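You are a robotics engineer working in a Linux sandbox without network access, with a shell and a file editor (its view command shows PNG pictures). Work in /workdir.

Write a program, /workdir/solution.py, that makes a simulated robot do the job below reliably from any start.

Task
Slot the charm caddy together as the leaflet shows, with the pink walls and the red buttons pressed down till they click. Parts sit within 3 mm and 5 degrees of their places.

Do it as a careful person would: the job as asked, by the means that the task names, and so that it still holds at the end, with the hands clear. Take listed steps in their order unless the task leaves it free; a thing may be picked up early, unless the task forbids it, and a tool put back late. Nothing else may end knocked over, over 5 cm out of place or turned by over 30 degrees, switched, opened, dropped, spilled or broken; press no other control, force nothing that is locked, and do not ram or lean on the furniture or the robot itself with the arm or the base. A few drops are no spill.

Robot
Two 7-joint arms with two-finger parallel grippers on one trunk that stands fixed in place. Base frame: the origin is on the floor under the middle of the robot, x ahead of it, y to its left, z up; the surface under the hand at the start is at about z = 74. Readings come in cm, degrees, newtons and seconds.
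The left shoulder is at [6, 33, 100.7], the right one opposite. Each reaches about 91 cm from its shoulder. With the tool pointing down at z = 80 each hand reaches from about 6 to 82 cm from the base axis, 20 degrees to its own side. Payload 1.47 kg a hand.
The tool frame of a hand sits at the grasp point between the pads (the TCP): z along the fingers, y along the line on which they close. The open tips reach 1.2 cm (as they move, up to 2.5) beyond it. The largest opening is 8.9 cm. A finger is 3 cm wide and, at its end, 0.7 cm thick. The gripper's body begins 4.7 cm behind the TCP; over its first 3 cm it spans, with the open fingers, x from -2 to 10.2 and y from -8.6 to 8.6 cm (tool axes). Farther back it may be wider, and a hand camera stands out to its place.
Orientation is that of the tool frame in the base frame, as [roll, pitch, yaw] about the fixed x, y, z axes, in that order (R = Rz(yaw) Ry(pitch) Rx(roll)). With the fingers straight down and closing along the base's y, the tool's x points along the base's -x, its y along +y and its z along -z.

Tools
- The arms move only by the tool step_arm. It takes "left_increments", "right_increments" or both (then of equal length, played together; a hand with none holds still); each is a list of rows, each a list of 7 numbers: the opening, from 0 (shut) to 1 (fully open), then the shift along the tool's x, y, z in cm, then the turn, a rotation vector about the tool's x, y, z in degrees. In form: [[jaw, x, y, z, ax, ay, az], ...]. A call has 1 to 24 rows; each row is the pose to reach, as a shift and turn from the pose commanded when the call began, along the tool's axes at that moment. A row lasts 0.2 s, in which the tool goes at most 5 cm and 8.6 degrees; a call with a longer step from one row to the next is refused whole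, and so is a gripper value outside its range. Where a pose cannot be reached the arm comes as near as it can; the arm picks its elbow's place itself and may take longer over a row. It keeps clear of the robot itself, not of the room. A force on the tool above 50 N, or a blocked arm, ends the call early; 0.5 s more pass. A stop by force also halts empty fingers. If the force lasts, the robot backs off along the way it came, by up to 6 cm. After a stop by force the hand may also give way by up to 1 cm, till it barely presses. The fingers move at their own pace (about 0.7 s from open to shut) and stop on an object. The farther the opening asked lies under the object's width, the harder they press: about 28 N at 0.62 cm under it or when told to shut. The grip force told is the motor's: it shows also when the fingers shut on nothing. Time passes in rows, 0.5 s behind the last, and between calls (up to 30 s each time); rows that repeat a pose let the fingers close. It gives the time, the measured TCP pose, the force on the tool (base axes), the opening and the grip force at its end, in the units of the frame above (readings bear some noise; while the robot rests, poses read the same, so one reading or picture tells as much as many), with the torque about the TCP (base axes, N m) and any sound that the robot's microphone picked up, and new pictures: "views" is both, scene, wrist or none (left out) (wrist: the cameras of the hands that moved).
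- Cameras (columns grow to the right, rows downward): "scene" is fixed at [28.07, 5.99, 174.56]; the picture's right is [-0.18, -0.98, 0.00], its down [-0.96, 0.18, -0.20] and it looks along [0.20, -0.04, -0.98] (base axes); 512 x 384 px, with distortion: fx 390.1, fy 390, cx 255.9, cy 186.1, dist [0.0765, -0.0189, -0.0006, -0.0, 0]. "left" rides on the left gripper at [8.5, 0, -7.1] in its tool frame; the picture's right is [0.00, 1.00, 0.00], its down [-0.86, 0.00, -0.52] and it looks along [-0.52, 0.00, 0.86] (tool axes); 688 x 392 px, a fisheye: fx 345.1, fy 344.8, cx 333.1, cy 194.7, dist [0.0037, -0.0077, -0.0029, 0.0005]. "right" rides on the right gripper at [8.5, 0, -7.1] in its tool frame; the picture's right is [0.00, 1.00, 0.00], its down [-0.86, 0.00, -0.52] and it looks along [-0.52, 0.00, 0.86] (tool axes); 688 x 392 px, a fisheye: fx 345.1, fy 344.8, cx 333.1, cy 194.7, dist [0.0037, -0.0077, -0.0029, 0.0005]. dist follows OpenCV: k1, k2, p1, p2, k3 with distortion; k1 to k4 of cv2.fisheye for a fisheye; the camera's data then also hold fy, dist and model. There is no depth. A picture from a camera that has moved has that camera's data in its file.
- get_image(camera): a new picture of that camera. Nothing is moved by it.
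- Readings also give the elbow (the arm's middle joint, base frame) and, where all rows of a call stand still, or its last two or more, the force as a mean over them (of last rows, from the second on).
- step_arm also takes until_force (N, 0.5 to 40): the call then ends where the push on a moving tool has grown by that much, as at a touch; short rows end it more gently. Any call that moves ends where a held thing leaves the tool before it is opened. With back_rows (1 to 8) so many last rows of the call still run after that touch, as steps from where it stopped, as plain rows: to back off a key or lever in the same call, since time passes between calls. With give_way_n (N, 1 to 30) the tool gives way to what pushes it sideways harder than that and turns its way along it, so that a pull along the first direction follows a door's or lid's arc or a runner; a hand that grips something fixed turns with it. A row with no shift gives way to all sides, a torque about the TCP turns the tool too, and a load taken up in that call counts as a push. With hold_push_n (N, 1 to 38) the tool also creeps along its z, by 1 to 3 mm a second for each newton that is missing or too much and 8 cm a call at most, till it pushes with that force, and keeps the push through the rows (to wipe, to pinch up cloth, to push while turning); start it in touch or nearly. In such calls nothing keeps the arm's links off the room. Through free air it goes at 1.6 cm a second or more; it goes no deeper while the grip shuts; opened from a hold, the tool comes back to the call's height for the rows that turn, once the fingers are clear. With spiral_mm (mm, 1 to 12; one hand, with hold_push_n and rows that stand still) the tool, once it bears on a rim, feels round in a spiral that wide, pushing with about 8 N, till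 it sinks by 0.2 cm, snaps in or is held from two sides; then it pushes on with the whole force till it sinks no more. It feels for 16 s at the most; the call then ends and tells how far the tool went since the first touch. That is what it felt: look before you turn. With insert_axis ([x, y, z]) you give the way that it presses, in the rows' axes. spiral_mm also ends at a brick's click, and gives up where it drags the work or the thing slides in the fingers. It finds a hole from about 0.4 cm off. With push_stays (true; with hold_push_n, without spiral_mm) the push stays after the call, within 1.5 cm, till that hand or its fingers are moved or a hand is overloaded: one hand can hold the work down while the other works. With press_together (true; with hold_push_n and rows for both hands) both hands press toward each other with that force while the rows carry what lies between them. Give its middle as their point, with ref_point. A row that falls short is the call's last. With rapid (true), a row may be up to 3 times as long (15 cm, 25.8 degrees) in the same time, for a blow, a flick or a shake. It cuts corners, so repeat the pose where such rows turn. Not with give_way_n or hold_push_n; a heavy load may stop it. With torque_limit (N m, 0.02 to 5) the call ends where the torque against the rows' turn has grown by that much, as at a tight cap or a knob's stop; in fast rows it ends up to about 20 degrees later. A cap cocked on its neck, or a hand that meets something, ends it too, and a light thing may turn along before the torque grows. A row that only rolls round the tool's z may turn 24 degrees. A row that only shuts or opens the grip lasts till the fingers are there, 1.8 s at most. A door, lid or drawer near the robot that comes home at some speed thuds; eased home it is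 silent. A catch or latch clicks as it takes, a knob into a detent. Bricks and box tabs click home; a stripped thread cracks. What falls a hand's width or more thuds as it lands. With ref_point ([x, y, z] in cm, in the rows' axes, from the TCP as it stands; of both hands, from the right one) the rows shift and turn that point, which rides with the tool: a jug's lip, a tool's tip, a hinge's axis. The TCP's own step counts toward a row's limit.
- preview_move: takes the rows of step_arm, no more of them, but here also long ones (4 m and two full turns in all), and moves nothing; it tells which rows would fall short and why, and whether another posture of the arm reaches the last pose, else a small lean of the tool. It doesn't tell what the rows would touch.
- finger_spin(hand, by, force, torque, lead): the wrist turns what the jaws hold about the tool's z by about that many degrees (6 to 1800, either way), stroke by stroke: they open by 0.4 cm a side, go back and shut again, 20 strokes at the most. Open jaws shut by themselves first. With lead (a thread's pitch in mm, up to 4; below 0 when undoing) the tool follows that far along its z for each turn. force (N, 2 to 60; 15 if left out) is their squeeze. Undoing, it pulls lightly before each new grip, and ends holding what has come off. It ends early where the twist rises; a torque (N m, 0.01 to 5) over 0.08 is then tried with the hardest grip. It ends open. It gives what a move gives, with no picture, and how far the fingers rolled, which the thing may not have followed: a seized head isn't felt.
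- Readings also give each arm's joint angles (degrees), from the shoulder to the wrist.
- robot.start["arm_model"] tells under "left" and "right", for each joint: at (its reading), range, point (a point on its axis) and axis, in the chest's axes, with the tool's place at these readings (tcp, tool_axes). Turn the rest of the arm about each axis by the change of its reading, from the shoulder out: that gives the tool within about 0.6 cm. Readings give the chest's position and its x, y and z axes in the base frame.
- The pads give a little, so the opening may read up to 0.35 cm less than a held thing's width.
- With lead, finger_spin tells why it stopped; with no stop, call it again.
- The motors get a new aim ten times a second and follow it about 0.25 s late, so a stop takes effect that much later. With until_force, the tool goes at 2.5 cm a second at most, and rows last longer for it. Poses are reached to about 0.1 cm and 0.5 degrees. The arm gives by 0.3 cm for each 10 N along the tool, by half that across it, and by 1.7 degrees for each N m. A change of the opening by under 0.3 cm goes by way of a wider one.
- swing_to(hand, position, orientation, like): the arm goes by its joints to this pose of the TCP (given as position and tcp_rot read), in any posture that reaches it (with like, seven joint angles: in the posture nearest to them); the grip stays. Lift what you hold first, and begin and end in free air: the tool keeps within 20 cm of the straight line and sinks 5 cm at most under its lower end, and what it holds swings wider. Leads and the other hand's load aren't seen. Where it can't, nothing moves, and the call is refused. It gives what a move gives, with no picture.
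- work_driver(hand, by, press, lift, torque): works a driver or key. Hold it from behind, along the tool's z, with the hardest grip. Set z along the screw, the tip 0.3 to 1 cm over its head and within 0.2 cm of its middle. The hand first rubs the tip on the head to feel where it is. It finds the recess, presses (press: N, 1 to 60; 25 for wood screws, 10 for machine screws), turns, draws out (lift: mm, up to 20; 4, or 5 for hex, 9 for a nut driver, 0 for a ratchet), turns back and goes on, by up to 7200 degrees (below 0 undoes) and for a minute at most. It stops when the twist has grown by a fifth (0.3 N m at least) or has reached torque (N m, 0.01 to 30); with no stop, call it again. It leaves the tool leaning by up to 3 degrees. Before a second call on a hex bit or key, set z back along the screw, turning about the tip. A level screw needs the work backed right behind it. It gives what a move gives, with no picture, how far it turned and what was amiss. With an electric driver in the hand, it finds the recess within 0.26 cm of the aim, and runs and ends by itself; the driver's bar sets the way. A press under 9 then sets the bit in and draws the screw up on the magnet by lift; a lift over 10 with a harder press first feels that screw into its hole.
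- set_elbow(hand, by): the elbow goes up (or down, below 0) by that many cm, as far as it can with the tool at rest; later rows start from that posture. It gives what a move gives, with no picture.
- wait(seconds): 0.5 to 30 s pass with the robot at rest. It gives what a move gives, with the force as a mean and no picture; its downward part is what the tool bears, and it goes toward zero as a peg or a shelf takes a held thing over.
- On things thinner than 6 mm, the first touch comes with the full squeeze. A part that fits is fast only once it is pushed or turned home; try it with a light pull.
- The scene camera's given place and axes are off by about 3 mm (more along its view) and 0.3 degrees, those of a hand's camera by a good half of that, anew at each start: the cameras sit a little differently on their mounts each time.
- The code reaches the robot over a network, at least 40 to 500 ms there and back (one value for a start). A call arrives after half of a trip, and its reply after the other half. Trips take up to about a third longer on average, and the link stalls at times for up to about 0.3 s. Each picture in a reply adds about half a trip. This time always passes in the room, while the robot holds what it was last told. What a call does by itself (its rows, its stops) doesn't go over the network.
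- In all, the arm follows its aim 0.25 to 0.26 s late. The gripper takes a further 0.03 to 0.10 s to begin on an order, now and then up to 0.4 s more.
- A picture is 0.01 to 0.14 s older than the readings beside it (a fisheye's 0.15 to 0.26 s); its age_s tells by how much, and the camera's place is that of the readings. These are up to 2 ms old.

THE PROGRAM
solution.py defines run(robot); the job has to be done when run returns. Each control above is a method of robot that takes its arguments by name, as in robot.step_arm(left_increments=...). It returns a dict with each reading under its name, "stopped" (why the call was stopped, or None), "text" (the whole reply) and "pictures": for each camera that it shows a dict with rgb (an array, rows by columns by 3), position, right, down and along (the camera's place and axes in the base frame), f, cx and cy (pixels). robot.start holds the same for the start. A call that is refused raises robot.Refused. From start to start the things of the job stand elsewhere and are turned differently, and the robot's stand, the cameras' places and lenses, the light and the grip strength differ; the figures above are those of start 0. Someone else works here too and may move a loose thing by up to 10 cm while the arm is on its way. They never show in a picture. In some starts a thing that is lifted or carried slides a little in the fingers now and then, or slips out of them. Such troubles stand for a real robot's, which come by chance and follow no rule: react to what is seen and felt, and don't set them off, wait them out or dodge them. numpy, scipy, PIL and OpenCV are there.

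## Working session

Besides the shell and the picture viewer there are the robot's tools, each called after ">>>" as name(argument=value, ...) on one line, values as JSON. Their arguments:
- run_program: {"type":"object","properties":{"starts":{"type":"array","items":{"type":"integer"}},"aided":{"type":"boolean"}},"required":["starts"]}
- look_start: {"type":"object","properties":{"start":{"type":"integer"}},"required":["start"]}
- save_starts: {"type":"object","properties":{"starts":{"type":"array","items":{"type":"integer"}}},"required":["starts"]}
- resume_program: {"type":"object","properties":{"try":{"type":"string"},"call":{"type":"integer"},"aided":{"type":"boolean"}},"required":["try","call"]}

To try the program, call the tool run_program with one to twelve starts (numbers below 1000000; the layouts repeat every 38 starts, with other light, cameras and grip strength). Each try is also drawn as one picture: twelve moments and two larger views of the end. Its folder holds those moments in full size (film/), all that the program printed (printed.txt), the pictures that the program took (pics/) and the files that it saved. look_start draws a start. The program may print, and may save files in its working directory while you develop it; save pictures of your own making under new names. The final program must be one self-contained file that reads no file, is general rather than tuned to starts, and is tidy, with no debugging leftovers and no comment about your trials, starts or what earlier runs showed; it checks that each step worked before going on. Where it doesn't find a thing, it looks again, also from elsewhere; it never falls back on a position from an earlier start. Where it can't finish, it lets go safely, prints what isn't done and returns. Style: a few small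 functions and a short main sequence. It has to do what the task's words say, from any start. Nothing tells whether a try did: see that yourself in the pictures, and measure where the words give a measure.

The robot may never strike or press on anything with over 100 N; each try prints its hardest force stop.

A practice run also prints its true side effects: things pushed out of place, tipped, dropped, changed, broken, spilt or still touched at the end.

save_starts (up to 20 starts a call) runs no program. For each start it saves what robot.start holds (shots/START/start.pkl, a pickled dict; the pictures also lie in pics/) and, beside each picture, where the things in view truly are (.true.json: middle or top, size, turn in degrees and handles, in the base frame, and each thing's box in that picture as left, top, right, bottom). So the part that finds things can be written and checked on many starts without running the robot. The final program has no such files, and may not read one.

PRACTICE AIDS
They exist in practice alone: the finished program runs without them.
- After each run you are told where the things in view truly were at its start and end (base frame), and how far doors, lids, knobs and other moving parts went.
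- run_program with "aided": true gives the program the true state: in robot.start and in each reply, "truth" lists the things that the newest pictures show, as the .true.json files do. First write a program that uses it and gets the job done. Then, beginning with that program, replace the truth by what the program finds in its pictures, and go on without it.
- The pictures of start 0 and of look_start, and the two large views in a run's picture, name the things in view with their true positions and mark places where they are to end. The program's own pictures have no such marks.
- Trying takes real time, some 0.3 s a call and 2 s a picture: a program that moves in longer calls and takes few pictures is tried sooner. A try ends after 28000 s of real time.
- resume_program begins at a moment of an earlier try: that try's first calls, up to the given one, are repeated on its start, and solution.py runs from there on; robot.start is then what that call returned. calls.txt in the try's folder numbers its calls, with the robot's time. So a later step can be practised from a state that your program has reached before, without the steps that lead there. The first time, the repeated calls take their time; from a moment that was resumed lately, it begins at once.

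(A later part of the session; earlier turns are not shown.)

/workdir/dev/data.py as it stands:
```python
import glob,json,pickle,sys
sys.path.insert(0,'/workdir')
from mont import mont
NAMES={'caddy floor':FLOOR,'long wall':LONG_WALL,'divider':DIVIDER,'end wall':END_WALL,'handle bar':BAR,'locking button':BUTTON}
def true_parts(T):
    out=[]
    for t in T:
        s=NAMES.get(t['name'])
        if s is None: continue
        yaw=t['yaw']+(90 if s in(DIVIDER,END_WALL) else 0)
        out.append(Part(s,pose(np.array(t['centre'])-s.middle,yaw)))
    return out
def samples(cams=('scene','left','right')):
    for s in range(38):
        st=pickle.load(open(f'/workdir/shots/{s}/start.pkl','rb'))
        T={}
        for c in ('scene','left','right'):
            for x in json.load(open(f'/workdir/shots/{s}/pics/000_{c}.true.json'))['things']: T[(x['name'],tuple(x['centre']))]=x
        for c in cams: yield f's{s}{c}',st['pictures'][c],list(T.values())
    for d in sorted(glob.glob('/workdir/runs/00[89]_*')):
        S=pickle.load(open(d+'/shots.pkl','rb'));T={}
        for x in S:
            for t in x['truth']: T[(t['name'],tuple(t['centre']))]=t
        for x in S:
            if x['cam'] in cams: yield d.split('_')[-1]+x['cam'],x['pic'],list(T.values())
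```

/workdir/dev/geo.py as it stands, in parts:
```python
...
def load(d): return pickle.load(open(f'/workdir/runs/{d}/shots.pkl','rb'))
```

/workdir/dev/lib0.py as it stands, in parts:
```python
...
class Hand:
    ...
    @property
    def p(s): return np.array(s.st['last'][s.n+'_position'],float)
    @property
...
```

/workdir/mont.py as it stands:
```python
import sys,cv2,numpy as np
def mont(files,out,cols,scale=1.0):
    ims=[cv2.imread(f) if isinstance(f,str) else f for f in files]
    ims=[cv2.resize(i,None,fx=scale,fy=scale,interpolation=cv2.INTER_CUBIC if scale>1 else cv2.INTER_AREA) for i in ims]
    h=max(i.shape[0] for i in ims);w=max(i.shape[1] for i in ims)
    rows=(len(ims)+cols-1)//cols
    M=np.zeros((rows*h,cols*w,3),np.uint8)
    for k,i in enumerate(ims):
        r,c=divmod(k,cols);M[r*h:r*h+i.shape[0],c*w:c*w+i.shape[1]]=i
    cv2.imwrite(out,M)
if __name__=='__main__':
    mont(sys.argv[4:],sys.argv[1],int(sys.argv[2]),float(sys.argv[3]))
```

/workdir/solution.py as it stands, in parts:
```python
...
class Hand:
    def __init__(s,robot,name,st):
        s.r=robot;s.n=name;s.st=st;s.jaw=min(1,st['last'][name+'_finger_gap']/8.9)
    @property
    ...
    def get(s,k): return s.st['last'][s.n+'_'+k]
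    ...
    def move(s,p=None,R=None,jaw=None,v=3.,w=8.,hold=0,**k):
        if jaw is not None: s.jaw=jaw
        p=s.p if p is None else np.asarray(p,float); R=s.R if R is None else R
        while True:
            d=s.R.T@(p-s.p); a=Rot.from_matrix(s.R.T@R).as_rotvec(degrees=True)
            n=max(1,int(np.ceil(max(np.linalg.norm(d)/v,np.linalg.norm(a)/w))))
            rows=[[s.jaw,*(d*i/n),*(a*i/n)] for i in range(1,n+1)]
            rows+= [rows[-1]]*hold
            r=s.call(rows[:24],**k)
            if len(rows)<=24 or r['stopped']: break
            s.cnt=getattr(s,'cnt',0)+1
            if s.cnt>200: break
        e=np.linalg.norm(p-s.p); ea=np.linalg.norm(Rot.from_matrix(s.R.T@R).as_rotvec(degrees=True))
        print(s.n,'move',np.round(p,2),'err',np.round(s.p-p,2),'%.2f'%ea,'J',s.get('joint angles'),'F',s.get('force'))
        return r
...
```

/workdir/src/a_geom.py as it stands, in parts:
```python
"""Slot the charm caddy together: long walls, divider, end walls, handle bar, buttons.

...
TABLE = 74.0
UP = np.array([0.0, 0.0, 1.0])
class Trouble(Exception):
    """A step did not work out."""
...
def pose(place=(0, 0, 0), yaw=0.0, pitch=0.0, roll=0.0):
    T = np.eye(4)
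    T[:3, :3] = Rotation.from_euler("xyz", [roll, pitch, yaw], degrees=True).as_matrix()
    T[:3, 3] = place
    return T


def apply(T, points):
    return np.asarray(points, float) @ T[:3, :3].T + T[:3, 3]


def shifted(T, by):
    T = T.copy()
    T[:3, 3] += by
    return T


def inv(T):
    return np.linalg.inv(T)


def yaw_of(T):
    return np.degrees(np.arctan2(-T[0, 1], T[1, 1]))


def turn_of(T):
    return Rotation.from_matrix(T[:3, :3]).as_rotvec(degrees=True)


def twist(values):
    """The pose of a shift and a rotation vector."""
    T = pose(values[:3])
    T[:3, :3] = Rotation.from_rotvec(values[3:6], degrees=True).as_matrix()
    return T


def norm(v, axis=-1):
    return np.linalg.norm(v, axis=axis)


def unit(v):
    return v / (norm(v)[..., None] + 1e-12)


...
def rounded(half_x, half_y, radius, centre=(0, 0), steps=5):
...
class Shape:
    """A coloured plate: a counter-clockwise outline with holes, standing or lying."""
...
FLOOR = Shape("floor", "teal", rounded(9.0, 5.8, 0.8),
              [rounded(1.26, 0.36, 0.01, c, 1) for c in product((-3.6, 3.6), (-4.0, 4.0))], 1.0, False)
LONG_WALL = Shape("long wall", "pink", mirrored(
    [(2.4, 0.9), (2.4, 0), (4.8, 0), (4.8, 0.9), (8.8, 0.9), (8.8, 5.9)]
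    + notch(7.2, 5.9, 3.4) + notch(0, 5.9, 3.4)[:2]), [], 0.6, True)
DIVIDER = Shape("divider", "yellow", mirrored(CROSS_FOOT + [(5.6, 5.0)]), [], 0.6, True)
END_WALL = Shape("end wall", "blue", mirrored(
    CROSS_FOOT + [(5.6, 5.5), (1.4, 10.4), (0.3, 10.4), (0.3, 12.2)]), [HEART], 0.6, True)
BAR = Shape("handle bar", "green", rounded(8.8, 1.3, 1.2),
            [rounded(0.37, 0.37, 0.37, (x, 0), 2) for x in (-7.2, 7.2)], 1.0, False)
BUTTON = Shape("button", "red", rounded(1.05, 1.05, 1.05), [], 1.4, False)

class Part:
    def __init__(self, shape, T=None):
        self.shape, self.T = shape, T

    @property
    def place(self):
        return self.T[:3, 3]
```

```bash
cd /workdir; cat > src/b_vision.py <<'E'


# ---------------------------------------------------------------- seeing

HUES = {"red": (0, 10, 0.25), "yellow": (49, 9, 0.42), "green": (125, 28, 0.14),
        "teal": (178, 20, 0.16), "blue": (224, 20, 0.22), "pink": (334, 15, 0.16)}
WORK_AREA = np.array([[26.0, -52.0], [92.0, 56.0]])


class View:
    """A picture with its camera; mount corrects the camera's given pose."""

    def __init__(self, picture, mount=None):
        self.picture = picture
        self.given = pose(picture["position"])
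        self.given[:3, :3] = np.transpose([picture[k] for k in ("right", "down", "along")])
        self.camera = self.given if mount is None else self.given @ mount
        rgb = picture["rgb"].astype(np.float32) / 255
        value = rgb.max(2)
        grey = rgb[(value > 0.25) & (value < 0.96) & (np.ptp(rgb, axis=2) < 0.2 * value)]
        if len(grey) > 500:
            rgb /= np.median(grey / grey.mean(1, keepdims=True), 0)
        self.hue, self.saturation, self.value = cv2.split(cv2.cvtColor(rgb, cv2.COLOR_RGB2HSV))
        self.size = np.array(self.hue.shape[::-1])
        self._chroma = {}

    def project(self, points, camera=None):
        p, k = self.picture, self.picture["dist"]
        local = apply(inv(self.camera if camera is None else camera), points)
        r = norm(local[..., :2]) + 1e-9
        t = np.arctan2(r, local[..., 2])
        if p["model"] == "fisheye":
            t = np.minimum(t, 1.6)
            radius = t * np.polyval([k[3], k[2], k[1], k[0], 1], t * t)
        else:
            t = np.tan(np.minimum(t, 0.95))
            radius = t * np.polyval([k[4], k[1], k[0], 1], t * t)
        return local[..., :2] * (radius / r)[..., None] * [p["f"], p["fy"]] + [p["cx"], p["cy"]]

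    def on_plane(self, pixel, z):
        """Where a pixel's ray meets the level z."""
        p = self.picture
        offset = (np.asarray(pixel) - [p["cx"], p["cy"]]) / [p["f"], p["fy"]]
        t = np.linspace(0, 1.4, 60)
        rays = np.stack([np.sin(t), 0 * t, np.cos(t)], 1)
        t = np.interp(norm(offset), (self.project(rays, np.eye(4))[:, 0] - p["cx"]) / p["f"], t)
        ray = self.camera[:3, :3] @ np.append(unit(offset) * np.sin(t), np.cos(t))
        return self.camera[:3, 3] + ray * (z - self.camera[2, 3]) / min(ray[2], -1e-3)

    def shows(self, pixels, margin=2):
        return np.all((pixels >= margin) & (pixels < self.size - 1 - margin), axis=-1)

    def chroma(self, colour):
        """How strongly each pixel has one of the kit's colours."""
        if colour not in self._chroma:
            hue, width, _ = HUES[colour]
            off = np.abs((self.hue - hue + 180) % 360 - 180)
            self._chroma[colour] = np.clip((width - off) / 5 + 0.5, 0, 1) * self.saturation * self.value
        return self._chroma[colour]

    def mask(self, colour):
        return self.chroma(colour) > np.maximum(0.06, HUES[colour][2] * self.value)

    def outline(self, parts, above=0.0):
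        """The pixels that the parts cover, leaving out what lies under a level."""
        image = np.zeros(self.hue.shape, np.uint8)
        for part in parts:
            faces = []
            for sign in (1, -1):
                rings = [apply(part.T, ring + sign * part.shape.half) for ring in part.shape.rings]
                rings = [np.maximum(ring, [-np.inf, -np.inf, above]) for ring in rings]
                faces.append([np.rint(self.project(ring) * 8).astype(np.int32) for ring in rings])
                cv2.fillPoly(image, faces[-1], 1, shift=3)
            for a, b in zip(*faces):
                for quad in np.stack([a, np.roll(a, 1, 0), np.roll(b, 1, 0), b], 1):
                    cv2.fillConvexPoly(image, quad, 1, shift=3)
        return image

    def edges(self, part, reach, above=0.0):
        """Points of a part's silhouette, the pixels where its colour ends near them, and the normals there."""
        shape, local = part.shape, apply(inv(part.T), self.camera[:3, 3])
        sight = local - shape.points
        rim = np.sum(sight * shape.faces_a, 1) * np.sum(sight * shape.faces_b, 1) < 0
        points = apply(part.T, shape.points)
        pixels = self.project(points)
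        rim &= self.shows(pixels, 4) & (points[:, 2] > above)
        points, pixels = points[rim], pixels[rim]
        if not len(points):
            return points, pixels, pixels

        def seen(direction):
            return self.project(points + 0.02 * direction[rim] @ part.T[:3, :3].T) - pixels

        normals = unit(seen(shape.tangents))[:, ::-1] * [1, -1]
        normals *= np.sign(np.sum(normals * seen(shape.faces_a + shape.faces_b), 1))[:, None]
        steps = np.arange(-reach - 2, reach + 2.1, 0.5)
        line = (pixels[:, None] + normals[:, None] * steps[:, None]).astype(np.float32)
        profile = cv2.remap(self.chroma(shape.colour), line, None, cv2.INTER_LINEAR, borderMode=cv2.BORDER_REPLICATE)
        inside, outside = profile[:, :-8], profile[:, 8:]
        fall = profile[:, 3:-5] - profile[:, 5:-3]
        merit = fall / (inside + 0.05) * (inside > 0.07) * (outside < 0.35 * inside)
        merit *= np.exp(-0.5 * (steps[4:-4] / reach) ** 2)
        best, rows = merit.argmax(1), np.arange(len(points))
        window = profile[rows[:, None], best[:, None] + np.arange(9)]
        share = np.clip((window - window[:, -1:]) / (window[:, :1] - window[:, -1:] + 1e-6), 0, 1)
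        offset = steps[best] + 0.5 * (share.sum(1) - 0.5)
        good = merit[rows, best] > 0.08
        return points[good], (pixels + normals * offset[:, None])[good], normals[good]


def rim_of(view, parts, above):
    """The parts' pixels and a thin band around them."""
    body = view.outline(parts, above)
    width = int(np.clip(np.sqrt(body.sum()) / 10, 2, 6))
    band = cv2.dilate(body, np.ones((3, 3)), iterations=width + 1) - cv2.dilate(body, np.ones((3, 3)))
    return body > 0, band > 0


def match(parts, view, above=0.0, others=()):
    """About 1 where the view shows parts of one colour as they are posed, 0 or less where it doesn't."""
    body, band = rim_of(view, parts, above)
    clear = (view.value > 0.16) & (view.outline(others) == 0)
    mask = view.mask(parts[0].shape.colour)
    if (body & clear).sum() < max(12, 0.15 * body.sum()) or not (band & clear).any():
        return 0.0
    return mask[body & clear].mean() - mask[band & clear].mean()


LEVEL = (30, 30, 0, 0, 0, 90)


def fit(parts, views, reaches=(10, 5, 2.5, 2), above=0.0, play=LEVEL):
    """Move the parts as one until their edges lie on the pictures' edges; returns how many do.

    play: how far they may shift along and turn about the first part's axes.
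    """
    free = np.flatnonzero(play)
    spread, moved, close = np.array(play, float)[free], np.zeros(len(free)), 0
    for reach in reaches:
        frame = parts[0].T
        found = [(view, *view.edges(part, reach, above)) for view in views for part in parts]
        if sum(len(f[1]) for f in found) < 10:
            return 0

        def motion(values):
            full = np.zeros(6)
            full[free] = values
            return frame @ twist(full) @ inv(frame)

        def misfit(values):
            M = motion(values)
            gaps = [np.sum((view.project(apply(M, points)) - pixels) * normals, 1)
                    for view, points, pixels, normals in found]
            return np.concatenate(gaps + [(moved + values) / spread])

        result = least_squares(misfit, 0 * moved, loss="cauchy", f_scale=max(0.6, reach / 3), max_nfev=15)
        M, close = motion(result.x), int(np.sum(np.abs(result.fun[:-len(free)]) < 1))
        moved = moved + result.x
        for part in parts:
            part.T = M @ part.T
    return close


def search(parts, view, above=0.0):
    """Look for a group of like parts all over a view; returns (match, their poses), the best first."""
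    shape = parts[0].shape
    middle = np.mean([part.place for part in parts], 0)
    start = [shifted(part.T, -middle * [1, 1, 0]) for part in parts]
    level = (max(above, middle[2]) + middle[2] + shape.height) / 2
    mask = view.mask(shape.colour)
    _, _, stats, centres = cv2.connectedComponentsWithStats(mask.astype(np.uint8))
    trial, found = [Part(shape) for _ in parts], []

    def put(place, yaw):
        for part, T in zip(trial, start):
            part.T = pose(place * [1, 1, 0], yaw) @ T

    for area, centre in zip(stats[1:, 4], centres[1:]):
        seed = view.on_plane(centre, level)
        if area < 10 or np.any(seed[:2] < WORK_AREA[0]) or np.any(seed[:2] > WORK_AREA[1]):
            continue
        put(seed, 0)
        if not 0.1 < area / (view.outline(trial, above).sum() + 1) < 8:
            continue
        guesses = []
        for yaw in range(0, 1 if shape is BUTTON else 180, 12):
            put(seed, yaw)
            body, band = rim_of(view, trial, above)
            if not body.any() or not band.any():
                continue
            x, y, w, h = cv2.boundingRect((body | band).astype(np.uint8))
            kernel = (body / body.sum() - band / band.sum())[y:y + h, x:x + w].astype(np.float32)
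            pad = max(w, h) // 2
            window = np.pad(mask, pad)[y:y + h + 2 * pad, x:x + w + 2 * pad].astype(np.float32)
            _, merit, _, at = cv2.minMaxLoc(cv2.matchTemplate(window, kernel, cv2.TM_CCORR))
            guesses.append((merit, view.on_plane(centre + at - pad, level), yaw))
        merit, place, yaw = max(guesses, key=lambda guess: guess[0], default=(0, None, 0))
        if merit > 0.3:
            put(place, yaw)
            scale = 25 / max(25, norm(place - view.camera[:3, 3]))
            fit(trial, [view], (2 + round(12 * scale), 2 + round(4 * scale), 2), above)
            found.append((match(trial, view, above), [part.T for part in trial]))
    return sorted(found, key=lambda item: -item[0])
E
cat > dev/t_search.py <<'E'
import time
for f in ('a_geom','b_vision'): exec(open(f'/workdir/src/{f}.py').read())
exec(open('/workdir/dev/data.py').read())
def groups():
    return {'floor':([Part(FLOOR,pose((0,0,74)))],0),'long':([Part(LONG_WALL,pose((0,y,75.2))) for y in(-2.5,2.5)],77),
     'end':([Part(END_WALL,pose((0,y,75.2))) for y in(-5,5)],77),'bar':([Part(BAR,pose((0,0,74)))],0),'button':([Part(BUTTON,pose((0,0,74)))],0)}
for n,pic,T in samples(('scene',)):
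    v=View(pic);tp=true_parts(T);line=n.ljust(9);t0=time.time()
    for g,(parts,ab) in groups().items():
        res=search(parts,v,ab);tt=[p for p in tp if p.shape is parts[0].shape]
        good=[];bad=[]
        for s,Ts in res:
            e=max(min([norm(X[:2,3]-p.place[:2]) for p in tt],default=99) for X in Ts)
            (good if e<1.5 else bad).append((s,e))
        k=2 if g=='button' else 1
        line+=' | %s %s x%s'%(g[0],' '.join('%.2f/%.1f'%x for x in good[:k]) or '  --    ',('%.2f'%bad[0][0]) if bad else ' -- ')
    print(line,'%.1fs'%(time.time()-t0))
E
python3 dev/t_search.py
```

```text
s0scene   | f 1.00/0.3 x --  | l 0.74/0.3 x --  | e 0.67/0.3 x --  | b 0.97/0.3 x --  | b 0.81/0.3 0.79/0.4 x0.85 1.0s
s1scene   | f 1.00/0.5 x --  | l 0.90/0.5 x --  | e 0.88/0.5 x0.45 | b 0.85/0.7 x --  | b 0.91/0.5 0.74/0.5 x --  1.1s
s2scene   | f 0.99/0.5 x --  | l 0.86/0.5 x --  | e 0.68/0.6 x0.44 | b 0.97/0.4 x --  | b 0.95/0.4 0.86/0.4 x --  1.1s
s3scene   | f 0.98/0.6 x --  | l 0.53/0.8 x --  | e 0.56/0.5 x0.32 | b 0.94/0.6 x --  | b 0.81/0.7 0.81/0.6 x0.87 1.3s
s4scene   | f 0.98/0.5 x --  | l 0.68/0.7 x --  | e 0.62/0.5 x --  | b 0.60/0.4 x --  | b 0.82/0.4 0.31/0.1 x0.85 1.1s
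s5scene   | f 0.99/0.5 x --  | l 0.76/0.7 x --  | e 0.88/0.5 x --  | b 0.99/0.8 x --  | b 0.92/0.6 0.86/0.5 x --  1.0s
s6scene   | f 0.99/0.9 x --  | l 0.88/1.0 x --  | e 0.67/0.9 x --  | b 0.87/0.9 x --  | b 0.82/1.0 0.73/0.8 x0.88 0.9s
s7scene   | f 0.98/0.7 x --  | l 0.74/0.8 x --  | e 0.68/0.8 x0.47 | b 0.81/0.6 x --  | b 0.78/0.9 0.77/0.9 x --  1.1s
s8scene   | f 0.98/0.5 x --  | l 0.82/0.5 x --  | e 0.87/0.5 x0.36 | b 0.89/0.4 x --  | b 0.93/0.5 0.76/0.4 x --  1.2s
s9scene   | f 0.98/1.1 x --  | l 0.81/1.1 x --  | e   --     x0.87 | b 0.62/1.1 x --  | b 0.70/1.1 0.65/1.3 x --  0.8s
s10scene  | f 1.00/0.3 x --  | l 0.82/0.5 x --  | e 0.65/0.2 x0.41 | b 0.97/0.4 x --  | b 0.83/0.2 0.77/0.1 x --  1.1s
s11scene  | f 0.82/0.4 x --  | l 0.88/0.4 x --  | e 0.96/0.3 x0.30 | b 0.93/0.3 x --  | b 0.83/0.2 0.75/0.7 x --  1.0s
s12scene  | f 0.99/0.2 x --  | l 0.87/0.1 x --  | e 0.83/0.2 x --  | b 0.97/0.2 x --  | b 0.83/0.1 0.81/0.2 x --  0.8s
s13scene  | f 0.80/1.0 x --  | l 0.86/0.8 x --  | e 0.73/0.8 x --  | b   --     x --  | b 0.78/0.8 x0.84 0.7s
s14scene  | f 0.89/0.4 x --  | l 0.74/0.4 x --  | e 0.88/0.6 x0.43 | b   --     x0.53 | b 0.84/0.5 0.78/0.5 x0.83 1.1s
s15scene  | f 0.98/0.1 x --  | l 0.86/0.3 x --  | e 0.92/0.1 x --  | b 0.95/0.2 x --  | b 0.82/0.1 0.78/0.1 x0.86 0.8s
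s16scene  | f 0.99/0.2 x --  | l 0.83/0.2 x --  | e 0.86/0.3 x0.43 | b 0.92/0.2 x --  | b 0.74/0.3 x0.83 1.2s
s17scene  | f 0.95/0.1 x --  | l 0.93/0.3 x --  | e 0.94/0.3 x0.31 | b 0.88/0.1 x --  | b 0.74/0.3 0.72/0.3 x --  0.9s
s18scene  | f 0.54/0.4 x --  | l 0.67/0.4 x --  | e 0.61/0.4 x --  | b   --     x --  | b 0.83/0.3 0.80/0.2 x0.88 1.3s
s19scene  | f 0.97/0.2 x --  | l 0.85/0.2 x --  | e 0.90/0.4 x --  | b 0.96/0.1 x --  | b   --     x --  0.7s
s20scene  | f 0.51/0.6 x --  | l 0.78/0.7 x --  | e 0.92/0.8 x --  | b   --     x --  | b 0.82/0.8 0.70/0.6 x0.89 1.1s
s21scene  | f 0.97/0.6 x --  | l 0.83/0.7 x --  | e 0.74/0.6 x0.45 | b 0.72/0.6 x --  | b 0.85/0.6 0.72/0.6 x0.81 1.1s
s22scene  | f 0.99/0.6 x --  | l 0.82/0.6 x --  | e 0.69/0.7 x --  | b 0.94/0.5 x --  | b 0.79/0.6 0.71/0.6 x --  0.9s
s23scene  | f 0.97/0.2 x --  | l 0.91/0.4 x --  | e 0.92/0.3 x --  | b 0.98/0.3 x --  | b 0.83/0.4 0.64/0.3 x --  0.7s
s24scene  | f 0.99/0.2 x --  | l 0.78/0.4 x --  | e 0.91/0.2 x0.36 | b 0.70/0.3 x --  | b 0.82/0.2 0.79/0.3 x0.85 1.0s
s25scene  | f 0.99/0.2 x --  | l 0.69/0.4 x --  | e 0.94/0.3 x --  | b 0.95/0.2 x --  | b 0.84/0.3 0.80/0.4 x --  0.8s
s26scene  | f 1.00/0.5 x --  | l 0.84/0.6 x --  | e 0.83/0.3 x --  | b 0.99/0.6 x --  | b 0.91/0.5 0.84/0.5 x --  0.8s
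s27scene  | f 1.00/0.7 x --  | l 0.87/0.7 x --  | e 0.81/0.6 x --  | b 0.90/0.7 x --  | b 0.87/0.7 0.81/0.7 x --  0.7s
s28scene  | f 0.99/1.4 x --  | l 0.66/1.3 x0.65 | e 0.85/1.4 x --  | b 0.81/1.4 x --  | b 0.83/1.3 0.78/1.3 x0.78 1.0s
s29scene  | f 0.97/0.7 x --  | l 0.91/0.6 x --  | e 0.73/0.6 x --  | b 0.96/0.8 x --  | b 0.75/0.5 0.67/0.7 x --  0.7s
s30scene  | f 1.00/1.1 x --  | l 0.56/1.1 x0.56 | e 0.54/1.3 x0.44 | b 0.88/1.2 x --  | b 0.84/1.2 0.79/1.2 x --  1.1s
s31scene  | f 0.99/0.7 x --  | l 0.87/0.8 x --  | e 0.89/0.9 x --  | b 0.96/0.7 x --  | b 0.82/0.7 0.64/0.8 x --  0.6s
s32scene  | f 0.56/0.3 x --  | l 0.84/0.1 x --  | e 0.52/0.2 x --  | b 0.99/0.2 x --  | b 0.73/0.3 0.71/0.3 x0.81 0.8s
s33scene  | f 1.00/0.6 x --  | l   --     x --  | e 0.64/0.6 x0.43 | b 0.99/0.4 x --  | b 0.86/0.5 0.81/0.6 x --  1.0s
s34scene  | f 0.98/0.2 x --  | l 0.87/0.3 x --  | e 0.52/0.3 x --  | b 0.90/0.4 x --  | b 0.89/0.3 0.88/0.3 x --  0.9s
s35scene  | f 0.99/0.1 x --  | l   --     x0.60 | e 0.73/0.0 x --  | b   --     x0.41 | b 0.94/0.1 0.79/0.1 x0.88 1.0s
s36scene  | f 0.99/0.4 x --  | l 0.78/0.5 x --  | e 0.74/0.4 x0.39 | b 0.96/0.5 x --  | b 0.85/0.4 0.77/0.3 x --  0.9s
s37scene  | f 0.99/0.2 x --  | l 0.71/0.3 x --  | e 0.84/0.3 x --  | b 0.98/0.3 x --  | b 0.82/0.3 0.82/0.4 x0.84 1.0s
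start31scene | f 0.98/0.7 x --  | l 0.86/0.8 x --  | e 0.88/0.9 x --  | b 0.95/0.8 x --  | b 0.82/0.8 0.68/0.8 x --  0.9s
start40scene | f 0.99/0.4 x --  | l 0.89/0.4 x --  | e 0.75/0.4 x0.43 | b 0.98/0.4 x --  | b 0.87/0.5 0.85/0.4 x --  1.2s
start43scene | f 0.99/0.4 x --  | l 0.58/0.2 x --  | e 0.70/0.5 x --  | b 0.94/0.5 x --  | b 0.91/0.2 0.79/0.4 x0.28 0.9s
start44scene | f 0.99/0.6 x --  | l 0.88/0.6 x --  | e 0.77/0.6 x --  | b 0.96/0.6 x --  | b 0.88/0.6 0.87/0.5 x0.88 1.0s
start45scene | f 0.99/0.4 x --  | l 0.82/0.3 x --  | e 0.86/0.4 x0.41 | b 0.92/0.4 x --  | b 0.79/0.3 0.78/0.4 x --  1.1s
start48scene | f 0.84/0.4 x --  | l 0.82/0.8 x --  | e 0.97/0.3 x0.32 | b 0.96/0.7 x --  | b 0.76/0.7 0.74/0.7 x0.36 1.0s
start50scene | f 0.98/0.7 x --  | l 0.86/0.8 x --  | e 0.87/0.7 x --  | b 0.94/0.7 x --  | b 0.88/0.6 0.78/0.8 x --  0.8s
start53scene | f 0.99/0.7 x --  | l 0.91/0.8 x --  | e 0.79/0.6 x --  | b 0.96/0.8 x --  | b 0.86/0.6 0.80/0.7 x0.91 0.9s
start57scene | f 0.99/0.4 x --  | l 0.64/0.4 x --  | e 0.71/0.3 x --  | b 0.93/0.4 x --  | b 0.78/0.4 0.72/0.4 x0.29 0.8s
start60scene | f 0.98/0.4 x --  | l 0.81/0.8 x --  | e 0.61/0.3 x --  | b 0.90/0.5 x --  | b 0.84/0.5 0.76/0.3 x --  0.8s
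start63scene | f 0.98/0.2 x --  | l 0.59/0.2 x --  | e 0.83/0.3 x --  | b 0.94/0.3 x --  | b 0.86/0.4 0.80/0.3 x --  0.8s
start65scene | f 0.99/0.4 x --  | l 0.85/0.3 x --  | e 0.87/0.3 x --  | b 0.91/0.2 x --  | b 0.83/0.3 0.78/0.3 x --  0.8s
start66scene | f 0.98/0.4 x --  | l 0.73/0.4 x --  | e 0.90/0.4 x --  | b 0.87/0.4 x --  | b 0.79/0.4 0.78/0.4 x0.86 1.3s
```

```bash
cd /workdir; sed -i "s/for n,pic,T in samples(('scene',)):/for n,pic,T in samples(('left','right')):\n    if not n.startswith('start'): continue/" dev/t_search.py; python3 dev/t_search.py; python3 - <<'E'
exec(open('/workdir/dev/geo.py').read())
ims=[load(f'009_start{s}')[k]['pic']['rgb'][:,:,::-1] for s in (48,66) for k in (1,2)]
mont(ims,'v/a.png',2,.9)
E
```

```text
start31left | f 0.99/0.5 x --  | l 0.91/0.3 x --  | e 0.83/0.6 x0.20 | b 0.96/0.3 x --  | b 0.86/0.4 0.73/0.5 x --  1.4s
start31right | f 0.98/0.2 x --  | l 0.89/0.4 x --  | e 0.91/0.3 x0.40 | b 0.97/0.3 x --  | b 0.88/0.3 0.83/0.4 x --  1.1s
start40left | f 0.99/0.2 x --  | l 0.96/0.1 x --  | e 0.88/0.1 x --  | b 0.97/0.2 x --  | b 0.92/0.1 0.76/0.1 x --  0.8s
start40right | f 0.99/0.1 x --  | l 0.94/0.3 x --  | e 0.90/0.2 x --  | b 0.98/0.2 x --  | b 0.88/0.1 0.85/0.3 x --  0.9s
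start43left | f 0.99/0.3 x --  | l 0.60/0.2 x --  | e 0.95/0.8 x --  | b 0.95/0.1 x --  | b 0.97/0.3 0.79/0.7 x0.45 1.3s
start43right | f 0.98/0.5 x --  | l 0.70/0.6 x --  | e 0.70/0.3 x --  | b 0.92/0.6 x --  | b 0.90/0.4 0.83/0.5 x --  0.8s
start44left | f 0.99/0.1 x --  | l 0.94/0.1 x --  | e 0.94/0.2 x --  | b 0.97/0.0 x0.31 | b 0.79/0.2 0.78/0.2 x --  1.7s
start44right | f 0.99/0.4 x --  | l 0.93/0.3 x --  | e 0.85/0.3 x --  | b 0.96/0.3 x --  | b 0.82/0.3 0.82/0.6 x --  1.2s
start45left | f 0.99/0.1 x --  | l 0.91/0.0 x --  | e 0.89/0.2 x0.31 | b 0.98/0.1 x --  | b 0.75/0.3 x --  1.1s
start45right | f 0.98/0.2 x --  | l 0.89/0.1 x --  | e 0.83/0.3 x --  | b 0.96/0.1 x --  | b 0.80/0.3 0.75/0.4 x --  1.2s
start48left | f 0.97/0.3 x --  | l 0.93/0.1 x --  | e 0.88/0.3 x0.29 | b 0.97/0.0 x --  | b 0.79/0.1 0.77/0.1 x --  0.8s
start48right | f 0.97/0.3 x --  | l   --     x0.63 | e 0.90/0.5 x0.26 | b 0.96/0.4 x --  | b 0.91/0.3 0.86/0.4 x --  1.1s
start50left | f 0.97/0.2 x --  | l 0.92/0.3 x --  | e 0.93/0.6 x --  | b 0.96/0.2 x --  | b 0.91/0.2 0.79/0.5 x --  0.9s
start50right | f 0.96/0.2 x --  | l 0.92/0.8 x --  | e 0.81/0.5 x --  | b 0.95/0.5 x --  | b 0.80/0.5 0.75/0.8 x --  0.8s
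start53left | f 0.97/0.1 x --  | l 0.93/0.3 x --  | e 0.91/0.4 x --  | b 0.96/0.2 x --  | b 0.84/0.1 0.68/0.6 x --  1.2s
start53right | f 0.98/0.4 x --  | l 0.93/0.5 x --  | e 0.88/0.4 x --  | b 0.94/0.5 x --  | b 0.91/0.5 0.55/0.5 x --  1.1s
start57left | f 0.99/0.4 x --  | l 0.88/0.2 x --  | e 0.91/0.5 x --  | b 0.98/0.2 x --  | b 0.84/0.3 0.74/0.3 x --  0.9s
start57right | f 0.98/0.1 x --  | l 0.82/0.3 x --  | e 0.74/0.3 x --  | b 0.97/0.3 x0.31 | b 0.89/0.2 0.84/0.2 x0.23 1.3s
start60left | f 0.99/0.2 x --  | l 0.87/0.2 x --  | e 0.93/0.4 x --  | b 0.95/0.2 x --  | b 0.82/0.2 0.79/0.1 x --  1.0s
start60right | f 0.98/0.5 x --  | l 0.90/0.6 x --  | e 0.66/0.5 x --  | b 0.96/0.3 x --  | b 0.85/0.3 0.84/0.3 x --  0.9s
start63left | f 0.99/0.2 x --  | l 0.77/0.3 x --  | e 0.93/0.2 x --  | b 0.97/0.3 x --  | b 0.90/0.3 0.71/0.3 x0.52 1.3s
start63right | f 0.99/0.2 x --  | l 0.66/0.1 x --  | e 0.97/0.2 x --  | b 0.95/0.1 x --  | b 0.86/0.1 0.80/0.2 x0.34 0.9s
start65left | f 0.98/0.4 x --  | l 0.94/0.3 x --  | e 0.92/0.5 x --  | b 0.97/0.2 x --  | b 0.84/0.4 0.81/0.4 x --  0.9s
start65right | f 0.98/0.2 x --  | l 0.93/0.3 x --  | e 0.81/0.2 x --  | b 0.96/0.2 x --  | b 0.88/0.1 0.87/0.2 x --  0.9s
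start66left | f 0.99/0.3 x --  | l 0.87/0.1 x --  | e 0.96/0.6 x --  | b 0.95/0.2 x --  | b 0.92/0.3 0.81/0.4 x --  1.1s
start66right | f 0.98/0.2 x --  | l 0.84/0.2 x --  | e 0.88/0.1 x --  | b 0.96/0.1 x --  | b 0.89/0.2 0.80/0.1 x0.26 1.3s
```

View /workdir/v/a.png

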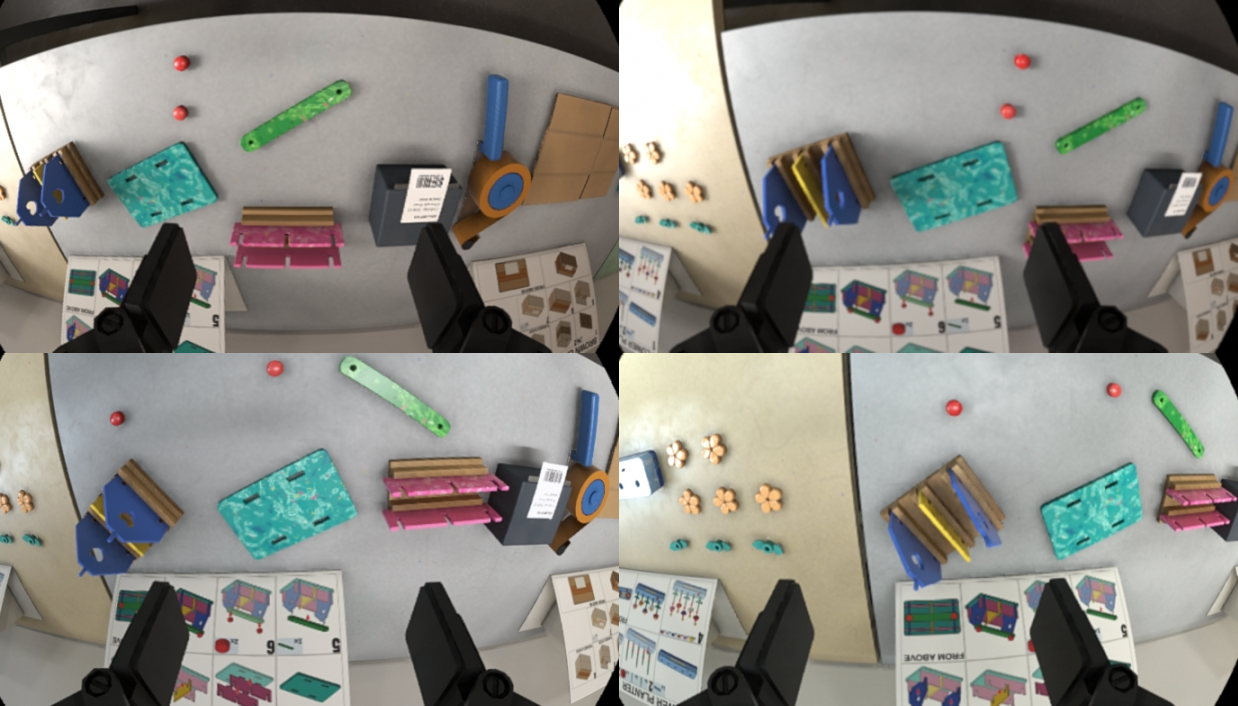

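```bash
cd /workdir; python3 - <<'E'
import re
s=open('src/a_geom.py').read()
s=s[:s.index('class Part:')].rstrip('\n')+'''
LONG_RACK = Shape("rack", None, rounded(7.5, 4.7, 0.01, steps=1), [], 3.0, False)
END_RACK = Shape("rack", None, rounded(6.0, 7.2, 0.01, steps=1), [], 3.0, False)


class Part:
    """A thing on the table. Its group lists what moves with it; under `above` it is hidden."""

    def __init__(self, shape, T, above=0.0):
        self.shape, self.T, self.above, self.group = shape, T, above, [self]

    @property
    def place(self):
        return self.T[:3, 3]

    def join(self, group):
        self.group.remove(self)
        self.group = group
        group.append(self)


def grouped(*parts):
    for part in parts[1:]:
        part.join(parts[0].group)
    return parts[0].group


def move_group(group, motion):
    for part in group:
        part.T = motion @ part.T
'''
open('src/a_geom.py','w').write(s)
s=open('src/b_vision.py').read()
s=s.replace('def outline(self, parts, above=0.0):','def outline(self, parts):').replace('''"""The pixels that the parts cover, leaving out what lies under a level."""''','"""The pixels that the parts cover."""').replace('-np.inf, above])','-np.inf, part.above])')
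s=s.replace('def edges(self, part, reach, above=0.0):','def edges(self, part, reach):').replace('points[:, 2] > above)','points[:, 2] > part.above)')
s=s[:s.index('def rim_of')]+'''def coloured(parts, colour=None):
    return [part for part in parts if part.shape.colour and colour in (None, part.shape.colour)]


def rim_of(view, parts):
    """The parts' pixels and a thin band around them."""
    body = view.outline(parts)
    width = int(np.clip(np.sqrt(body.sum()) / 10, 2, 6))
    band = cv2.dilate(body, np.ones((3, 3)), iterations=width + 1) - cv2.dilate(body, np.ones((3, 3)))
    return body > 0, band > 0


def match(parts, view, others=()):
    """Near 1 where the view shows the parts of the first one's colour as posed; None if they are hidden."""
    colour = parts[0].shape.colour
    lead = coloured(parts, colour)
    body, band = rim_of(view, lead)
    clear = (view.value > 0.16) & (view.outline([p for p in coloured([*parts, *others]) if p not in lead]) == 0)
    mask = view.mask(colour)
    clear[body & mask] = True
    if (body & clear).sum() < max(12, 0.2 * body.sum()) or not (band & clear).any():
        return None
    return mask[body & clear].mean() - mask[band & clear].mean()


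def edge_gaps(found, motion, mount=None):
    """How far, in pixels, the model's edges lie from those found in the pictures."""
    return np.concatenate([
        np.sum((view.project(apply(motion, points), None if mount is None else view.given @ mount) - pixels) * normals, 1)
        for view, points, pixels, normals in found])


LEVEL = (30, 30, 0, 0, 0, 90)


def fit(parts, views, reaches=(10, 5, 2.5, 2), play=LEVEL):
    """Move the parts as one until their edges lie on the pictures' edges; returns how many do.

    play: how far they may shift along and turn about the first part's axes.
    """
    free = np.flatnonzero(play)
    spread, moved, close = np.array(play, float)[free], np.zeros(len(free)), 0
    for reach in reaches:
        frame = parts[0].T
        found = [(view, *view.edges(part, reach)) for view in views for part in coloured(parts)]
        if sum(len(item[1]) for item in found) < 10:
            return 0

        def motion(values):
            return frame @ twist(values @ np.eye(6)[free]) @ inv(frame)

        result = least_squares(lambda x: np.append(edge_gaps(found, motion(x)), (moved + x) / spread),
                               0 * moved, loss="cauchy", f_scale=max(0.6, reach / 3), max_nfev=15)
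        moved, close = moved + result.x, int(np.sum(np.abs(result.fun[:-len(free)]) < 1))
        move_group(parts, motion(result.x))
    return close


def fit_mount(parts, views):
    """Find how a hand's camera sits from several views of the same parts; also returns the share of edges that agree."""
    mount, spread = np.zeros(6), np.array([0.2, 0.2, 0.2, 0.2, 0.2, 0.2]) / 3
    for reach in (12, 6, 3, 2, 2):
        frame = parts[0].T
        found = [(view, *view.edges(part, reach)) for view in views for part in coloured(parts)]

        def motion(x):
            return frame @ pose((x[6], x[7], 0), x[8]) @ inv(frame)

        result = least_squares(lambda x: np.append(edge_gaps(found, motion(x), twist(x)) + x[9], x[:6] / spread / 3),
                               np.append(mount, np.zeros(4)), loss="cauchy", f_scale=max(0.6, reach / 3), max_nfev=20)
        mount = result.x[:6]
        move_group(parts, motion(result.x))
        for view in views:
            view.camera = view.given @ twist(mount)
    return twist(mount), np.mean(np.abs(result.fun) < 1)


def search(group, view):
    """Look for a group all over a view; returns the motions that may take it there."""
    trial = [Part(part.shape, part.T, part.above) for part in group]
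    shape = group[0].shape
    lead = coloured(trial, shape.colour)
    middle = np.mean([part.place for part in lead], 0)
    level = (max(lead[0].above, middle[2]) + middle[2] + shape.height) / 2
    mask = view.mask(shape.colour)
    _, _, stats, centres = cv2.connectedComponentsWithStats(mask.astype(np.uint8))
    found = []

    def put(place, yaw):
        for part, real in zip(trial, group):
            part.T = pose(place * [1, 1, 0], yaw) @ shifted(real.T, -middle * [1, 1, 0])

    for area, centre in zip(stats[1:, 4], centres[1:]):
        seed = view.on_plane(centre, level)
        if area < 10 or np.any(seed[:2] < WORK_AREA[0]) or np.any(seed[:2] > WORK_AREA[1]):
            continue
        put(seed, 0)
        if not 0.08 < area / (view.outline(lead).sum() + 1) < 8:
            continue
        guesses = []
        for yaw in [0] if shape is BUTTON else range(-84, 90, 12):
            put(seed, yaw)
            body, band = rim_of(view, lead)
            if not body.any() or not band.any():
                continue
            x, y, w, h = cv2.boundingRect((body | band).astype(np.uint8))
            kernel = (body / body.sum() - band / band.sum())[y:y + h, x:x + w].astype(np.float32)
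            pad = max(w, h) // 2
            window = np.pad(mask, pad)[y:y + h + 2 * pad, x:x + w + 2 * pad].astype(np.float32)
            _, merit, _, at = cv2.minMaxLoc(cv2.matchTemplate(window, kernel, cv2.TM_CCORR))
            guesses.append((merit, view.on_plane(centre + at - pad, level), yaw))
        merit, place, yaw = max(guesses, key=lambda guess: guess[0], default=(0, None, 0))
        if merit > 0.25:
            put(place, yaw)
            scale = 25 / max(25, norm(place - view.camera[:3, 3]))
            fit(trial, [view], (2 + round(12 * scale), 2 + round(4 * scale), 2))
            found.append(trial[0].T @ inv(group[0].T))
    return found


def find(group, views, others=(), taken=()):
    """Put a group where the views together show it best, away from taken places; False if they don't show it."""
    best, best_merit = None, 0.45
    for motion in [motion for view in views for motion in search(group, view)]:
        trial = [Part(part.shape, motion @ part.T, part.above) for part in group]
        if any(norm(trial[0].place[:2] - place[:2]) < 1.5 for place in taken):
            continue
        merits = []
        for view in views:
            seen = [Part(part.shape, part.T, part.above) for part in trial]
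            fit(seen, [view], (4, 2), (0.5, 0.5, 0, 0, 0, 2))
            merits.append(match(seen, view, others))
        merits = sorted(merit for merit in merits if merit is not None)[-2:]
        merit = np.sum(merits) / (len(merits) + 0.15) if merits else 0
        if merit > best_merit:
            best, best_merit = motion, merit
    if best is not None:
        move_group(group, best)
        fit(group, views, (4, 2))
    return best is not None
'''
open('src/b_vision.py','w').write(s)
E
cat > src/c_arm.py <<'E'


# ---------------------------------------------------------------- the arms

DOWN = np.diag([-1.0, 1.0, -1.0, 1.0])
FULL_GAP = 8.9
FAR_REACH = 63.6


def tool(place, yaw=0.0, lean=0.0):
    """A tool pose with the fingers down; a negative lean turns them away from the camera's side."""
    return pose(place, yaw, lean) @ DOWN


def tip_length(gap):
    return 2.5 - 1.3 * (gap / FULL_GAP) ** 3


@lru_cache(None)
def hand_points(gap):
    """Points on the underside of the fingers, the linkage, the body and the camera (tool frame)."""
    wide, tip = 0.37 * (gap - 1.4), tip_length(gap)
    rows = [(1.5, gap / 2 + 0.2, tip), (1.5, gap / 2 + 0.8, tip), (1.5, gap / 2 + 1.3, 1.0), (1.5, gap / 2 + 1.4, -1.2),
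            (1.4, 3.3 + wide, -2.8), (0.8, 4.0 + wide, -3.1), (0.8, 4.7 + wide, -3.4), (0.8, 5.3 + wide, -3.7),
            (0.8, 5.8 + wide, -4.0), (2.3, 2.0, -4.4), (2.3, 3.5, -4.4), (2.3, 4.6, -4.7), (3.0, 5.2, -6.0)]
    points = [(x * half, side * y, z) for half, y, z in rows for x in (-1, -0.5, 0, 0.5, 1) for side in (-1, 1)]
    camera = [(x, y, z) for x, z in ((5.0, -9.5), (7.6, -7.2), (9.3, -6.0), (11.2, -8.5)) for y in (-1.8, -0.6, 0.6, 1.8)]
    return np.array(points + camera)


class Arm:
    def __init__(self, cell, name):
        self.cell, self.name = cell, name
        self.side = 1 if name == "left" else -1
        self.shoulder = np.array(cell.reply["chest position"]) + cell.robot.start["arm_model"][name]["point"][0]
        self.opening, self.mount = FULL_GAP, None
        self.held, self.grip = None, None

    def read(self, what):
        return self.cell.reply[f"{self.name}_{what}"]

    @property
    def T(self):
        roll, pitch, yaw = self.read("tcp_rot")
        return pose(self.read("position"), yaw, pitch, roll)

    def stretch(self, T):
        """The distance from the shoulder to the wrist with the tool at T (or at each of several poses)."""
        axis = T[..., :3, 2]
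        back = self.shoulder - T[..., :3, 3] + 24.7 * axis
        along = np.sum(back * axis, -1)
        return np.hypot(along, np.sqrt(np.maximum(0, norm(back) ** 2 - along ** 2)) - 7.6)

    def bearing(self, place):
        return np.degrees(np.arctan2(place[1] - self.shoulder[1], place[0] - self.shoulder[0]))

    def wrist_turn(self, T):
        """How far the last joint is wound: its range runs from about 5 to 355."""
        return (self.side * (yaw_of(T) - self.bearing(T[:3, 3] - 24.7 * T[:3, 2]))) % 360

    def within_reach(self, T):
        """T, drawn toward the shoulder if it lies too far out."""
        for _ in range(6):
            inward = unit((self.shoulder - T[:3, 3] + 24.7 * T[:3, 2]) * [1, 1, 0])
            T = shifted(T, inward * max(0, self.stretch(T) - FAR_REACH))
        return T

    def play(self, poses, **options):
        """One call that takes the tool through the poses."""
        now = inv(self.T)
        rows = [[self.opening / FULL_GAP, *(now @ T)[:3, 3], *turn_of(now @ T)] for T in poses]
        rows = np.array(rows).tolist()
        return self.cell.note(self.cell.robot.step_arm(**{f"{self.name}_increments": rows}, views="none", **options))

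    def line(self, goal, step):
        """Poses from here to goal, turning the way that the last joint allows."""
        start = self.T
        wound = self.wrist_turn(start)
        wound += 360 * round((self.read("joint angles")[6] + 180 - wound) / 360)
        expected = self.side * (self.wrist_turn(goal) - wound)
        turn = yaw_of(goal) - yaw_of(start)
        turn = (turn + 180) % 360 - 180
        if norm(goal[:3, 3] - start[:3, 3]) > 12 or abs(turn) > 15:
            turn += 360 * round((expected - turn) / 360)
        leans = [turn_of(pose(yaw=-yaw_of(T)) @ T @ DOWN) for T in (start, goal)]
        count = max(norm(goal[:3, 3] - start[:3, 3]) / step, (abs(turn) + norm(leans[1] - leans[0])) / 7.5)
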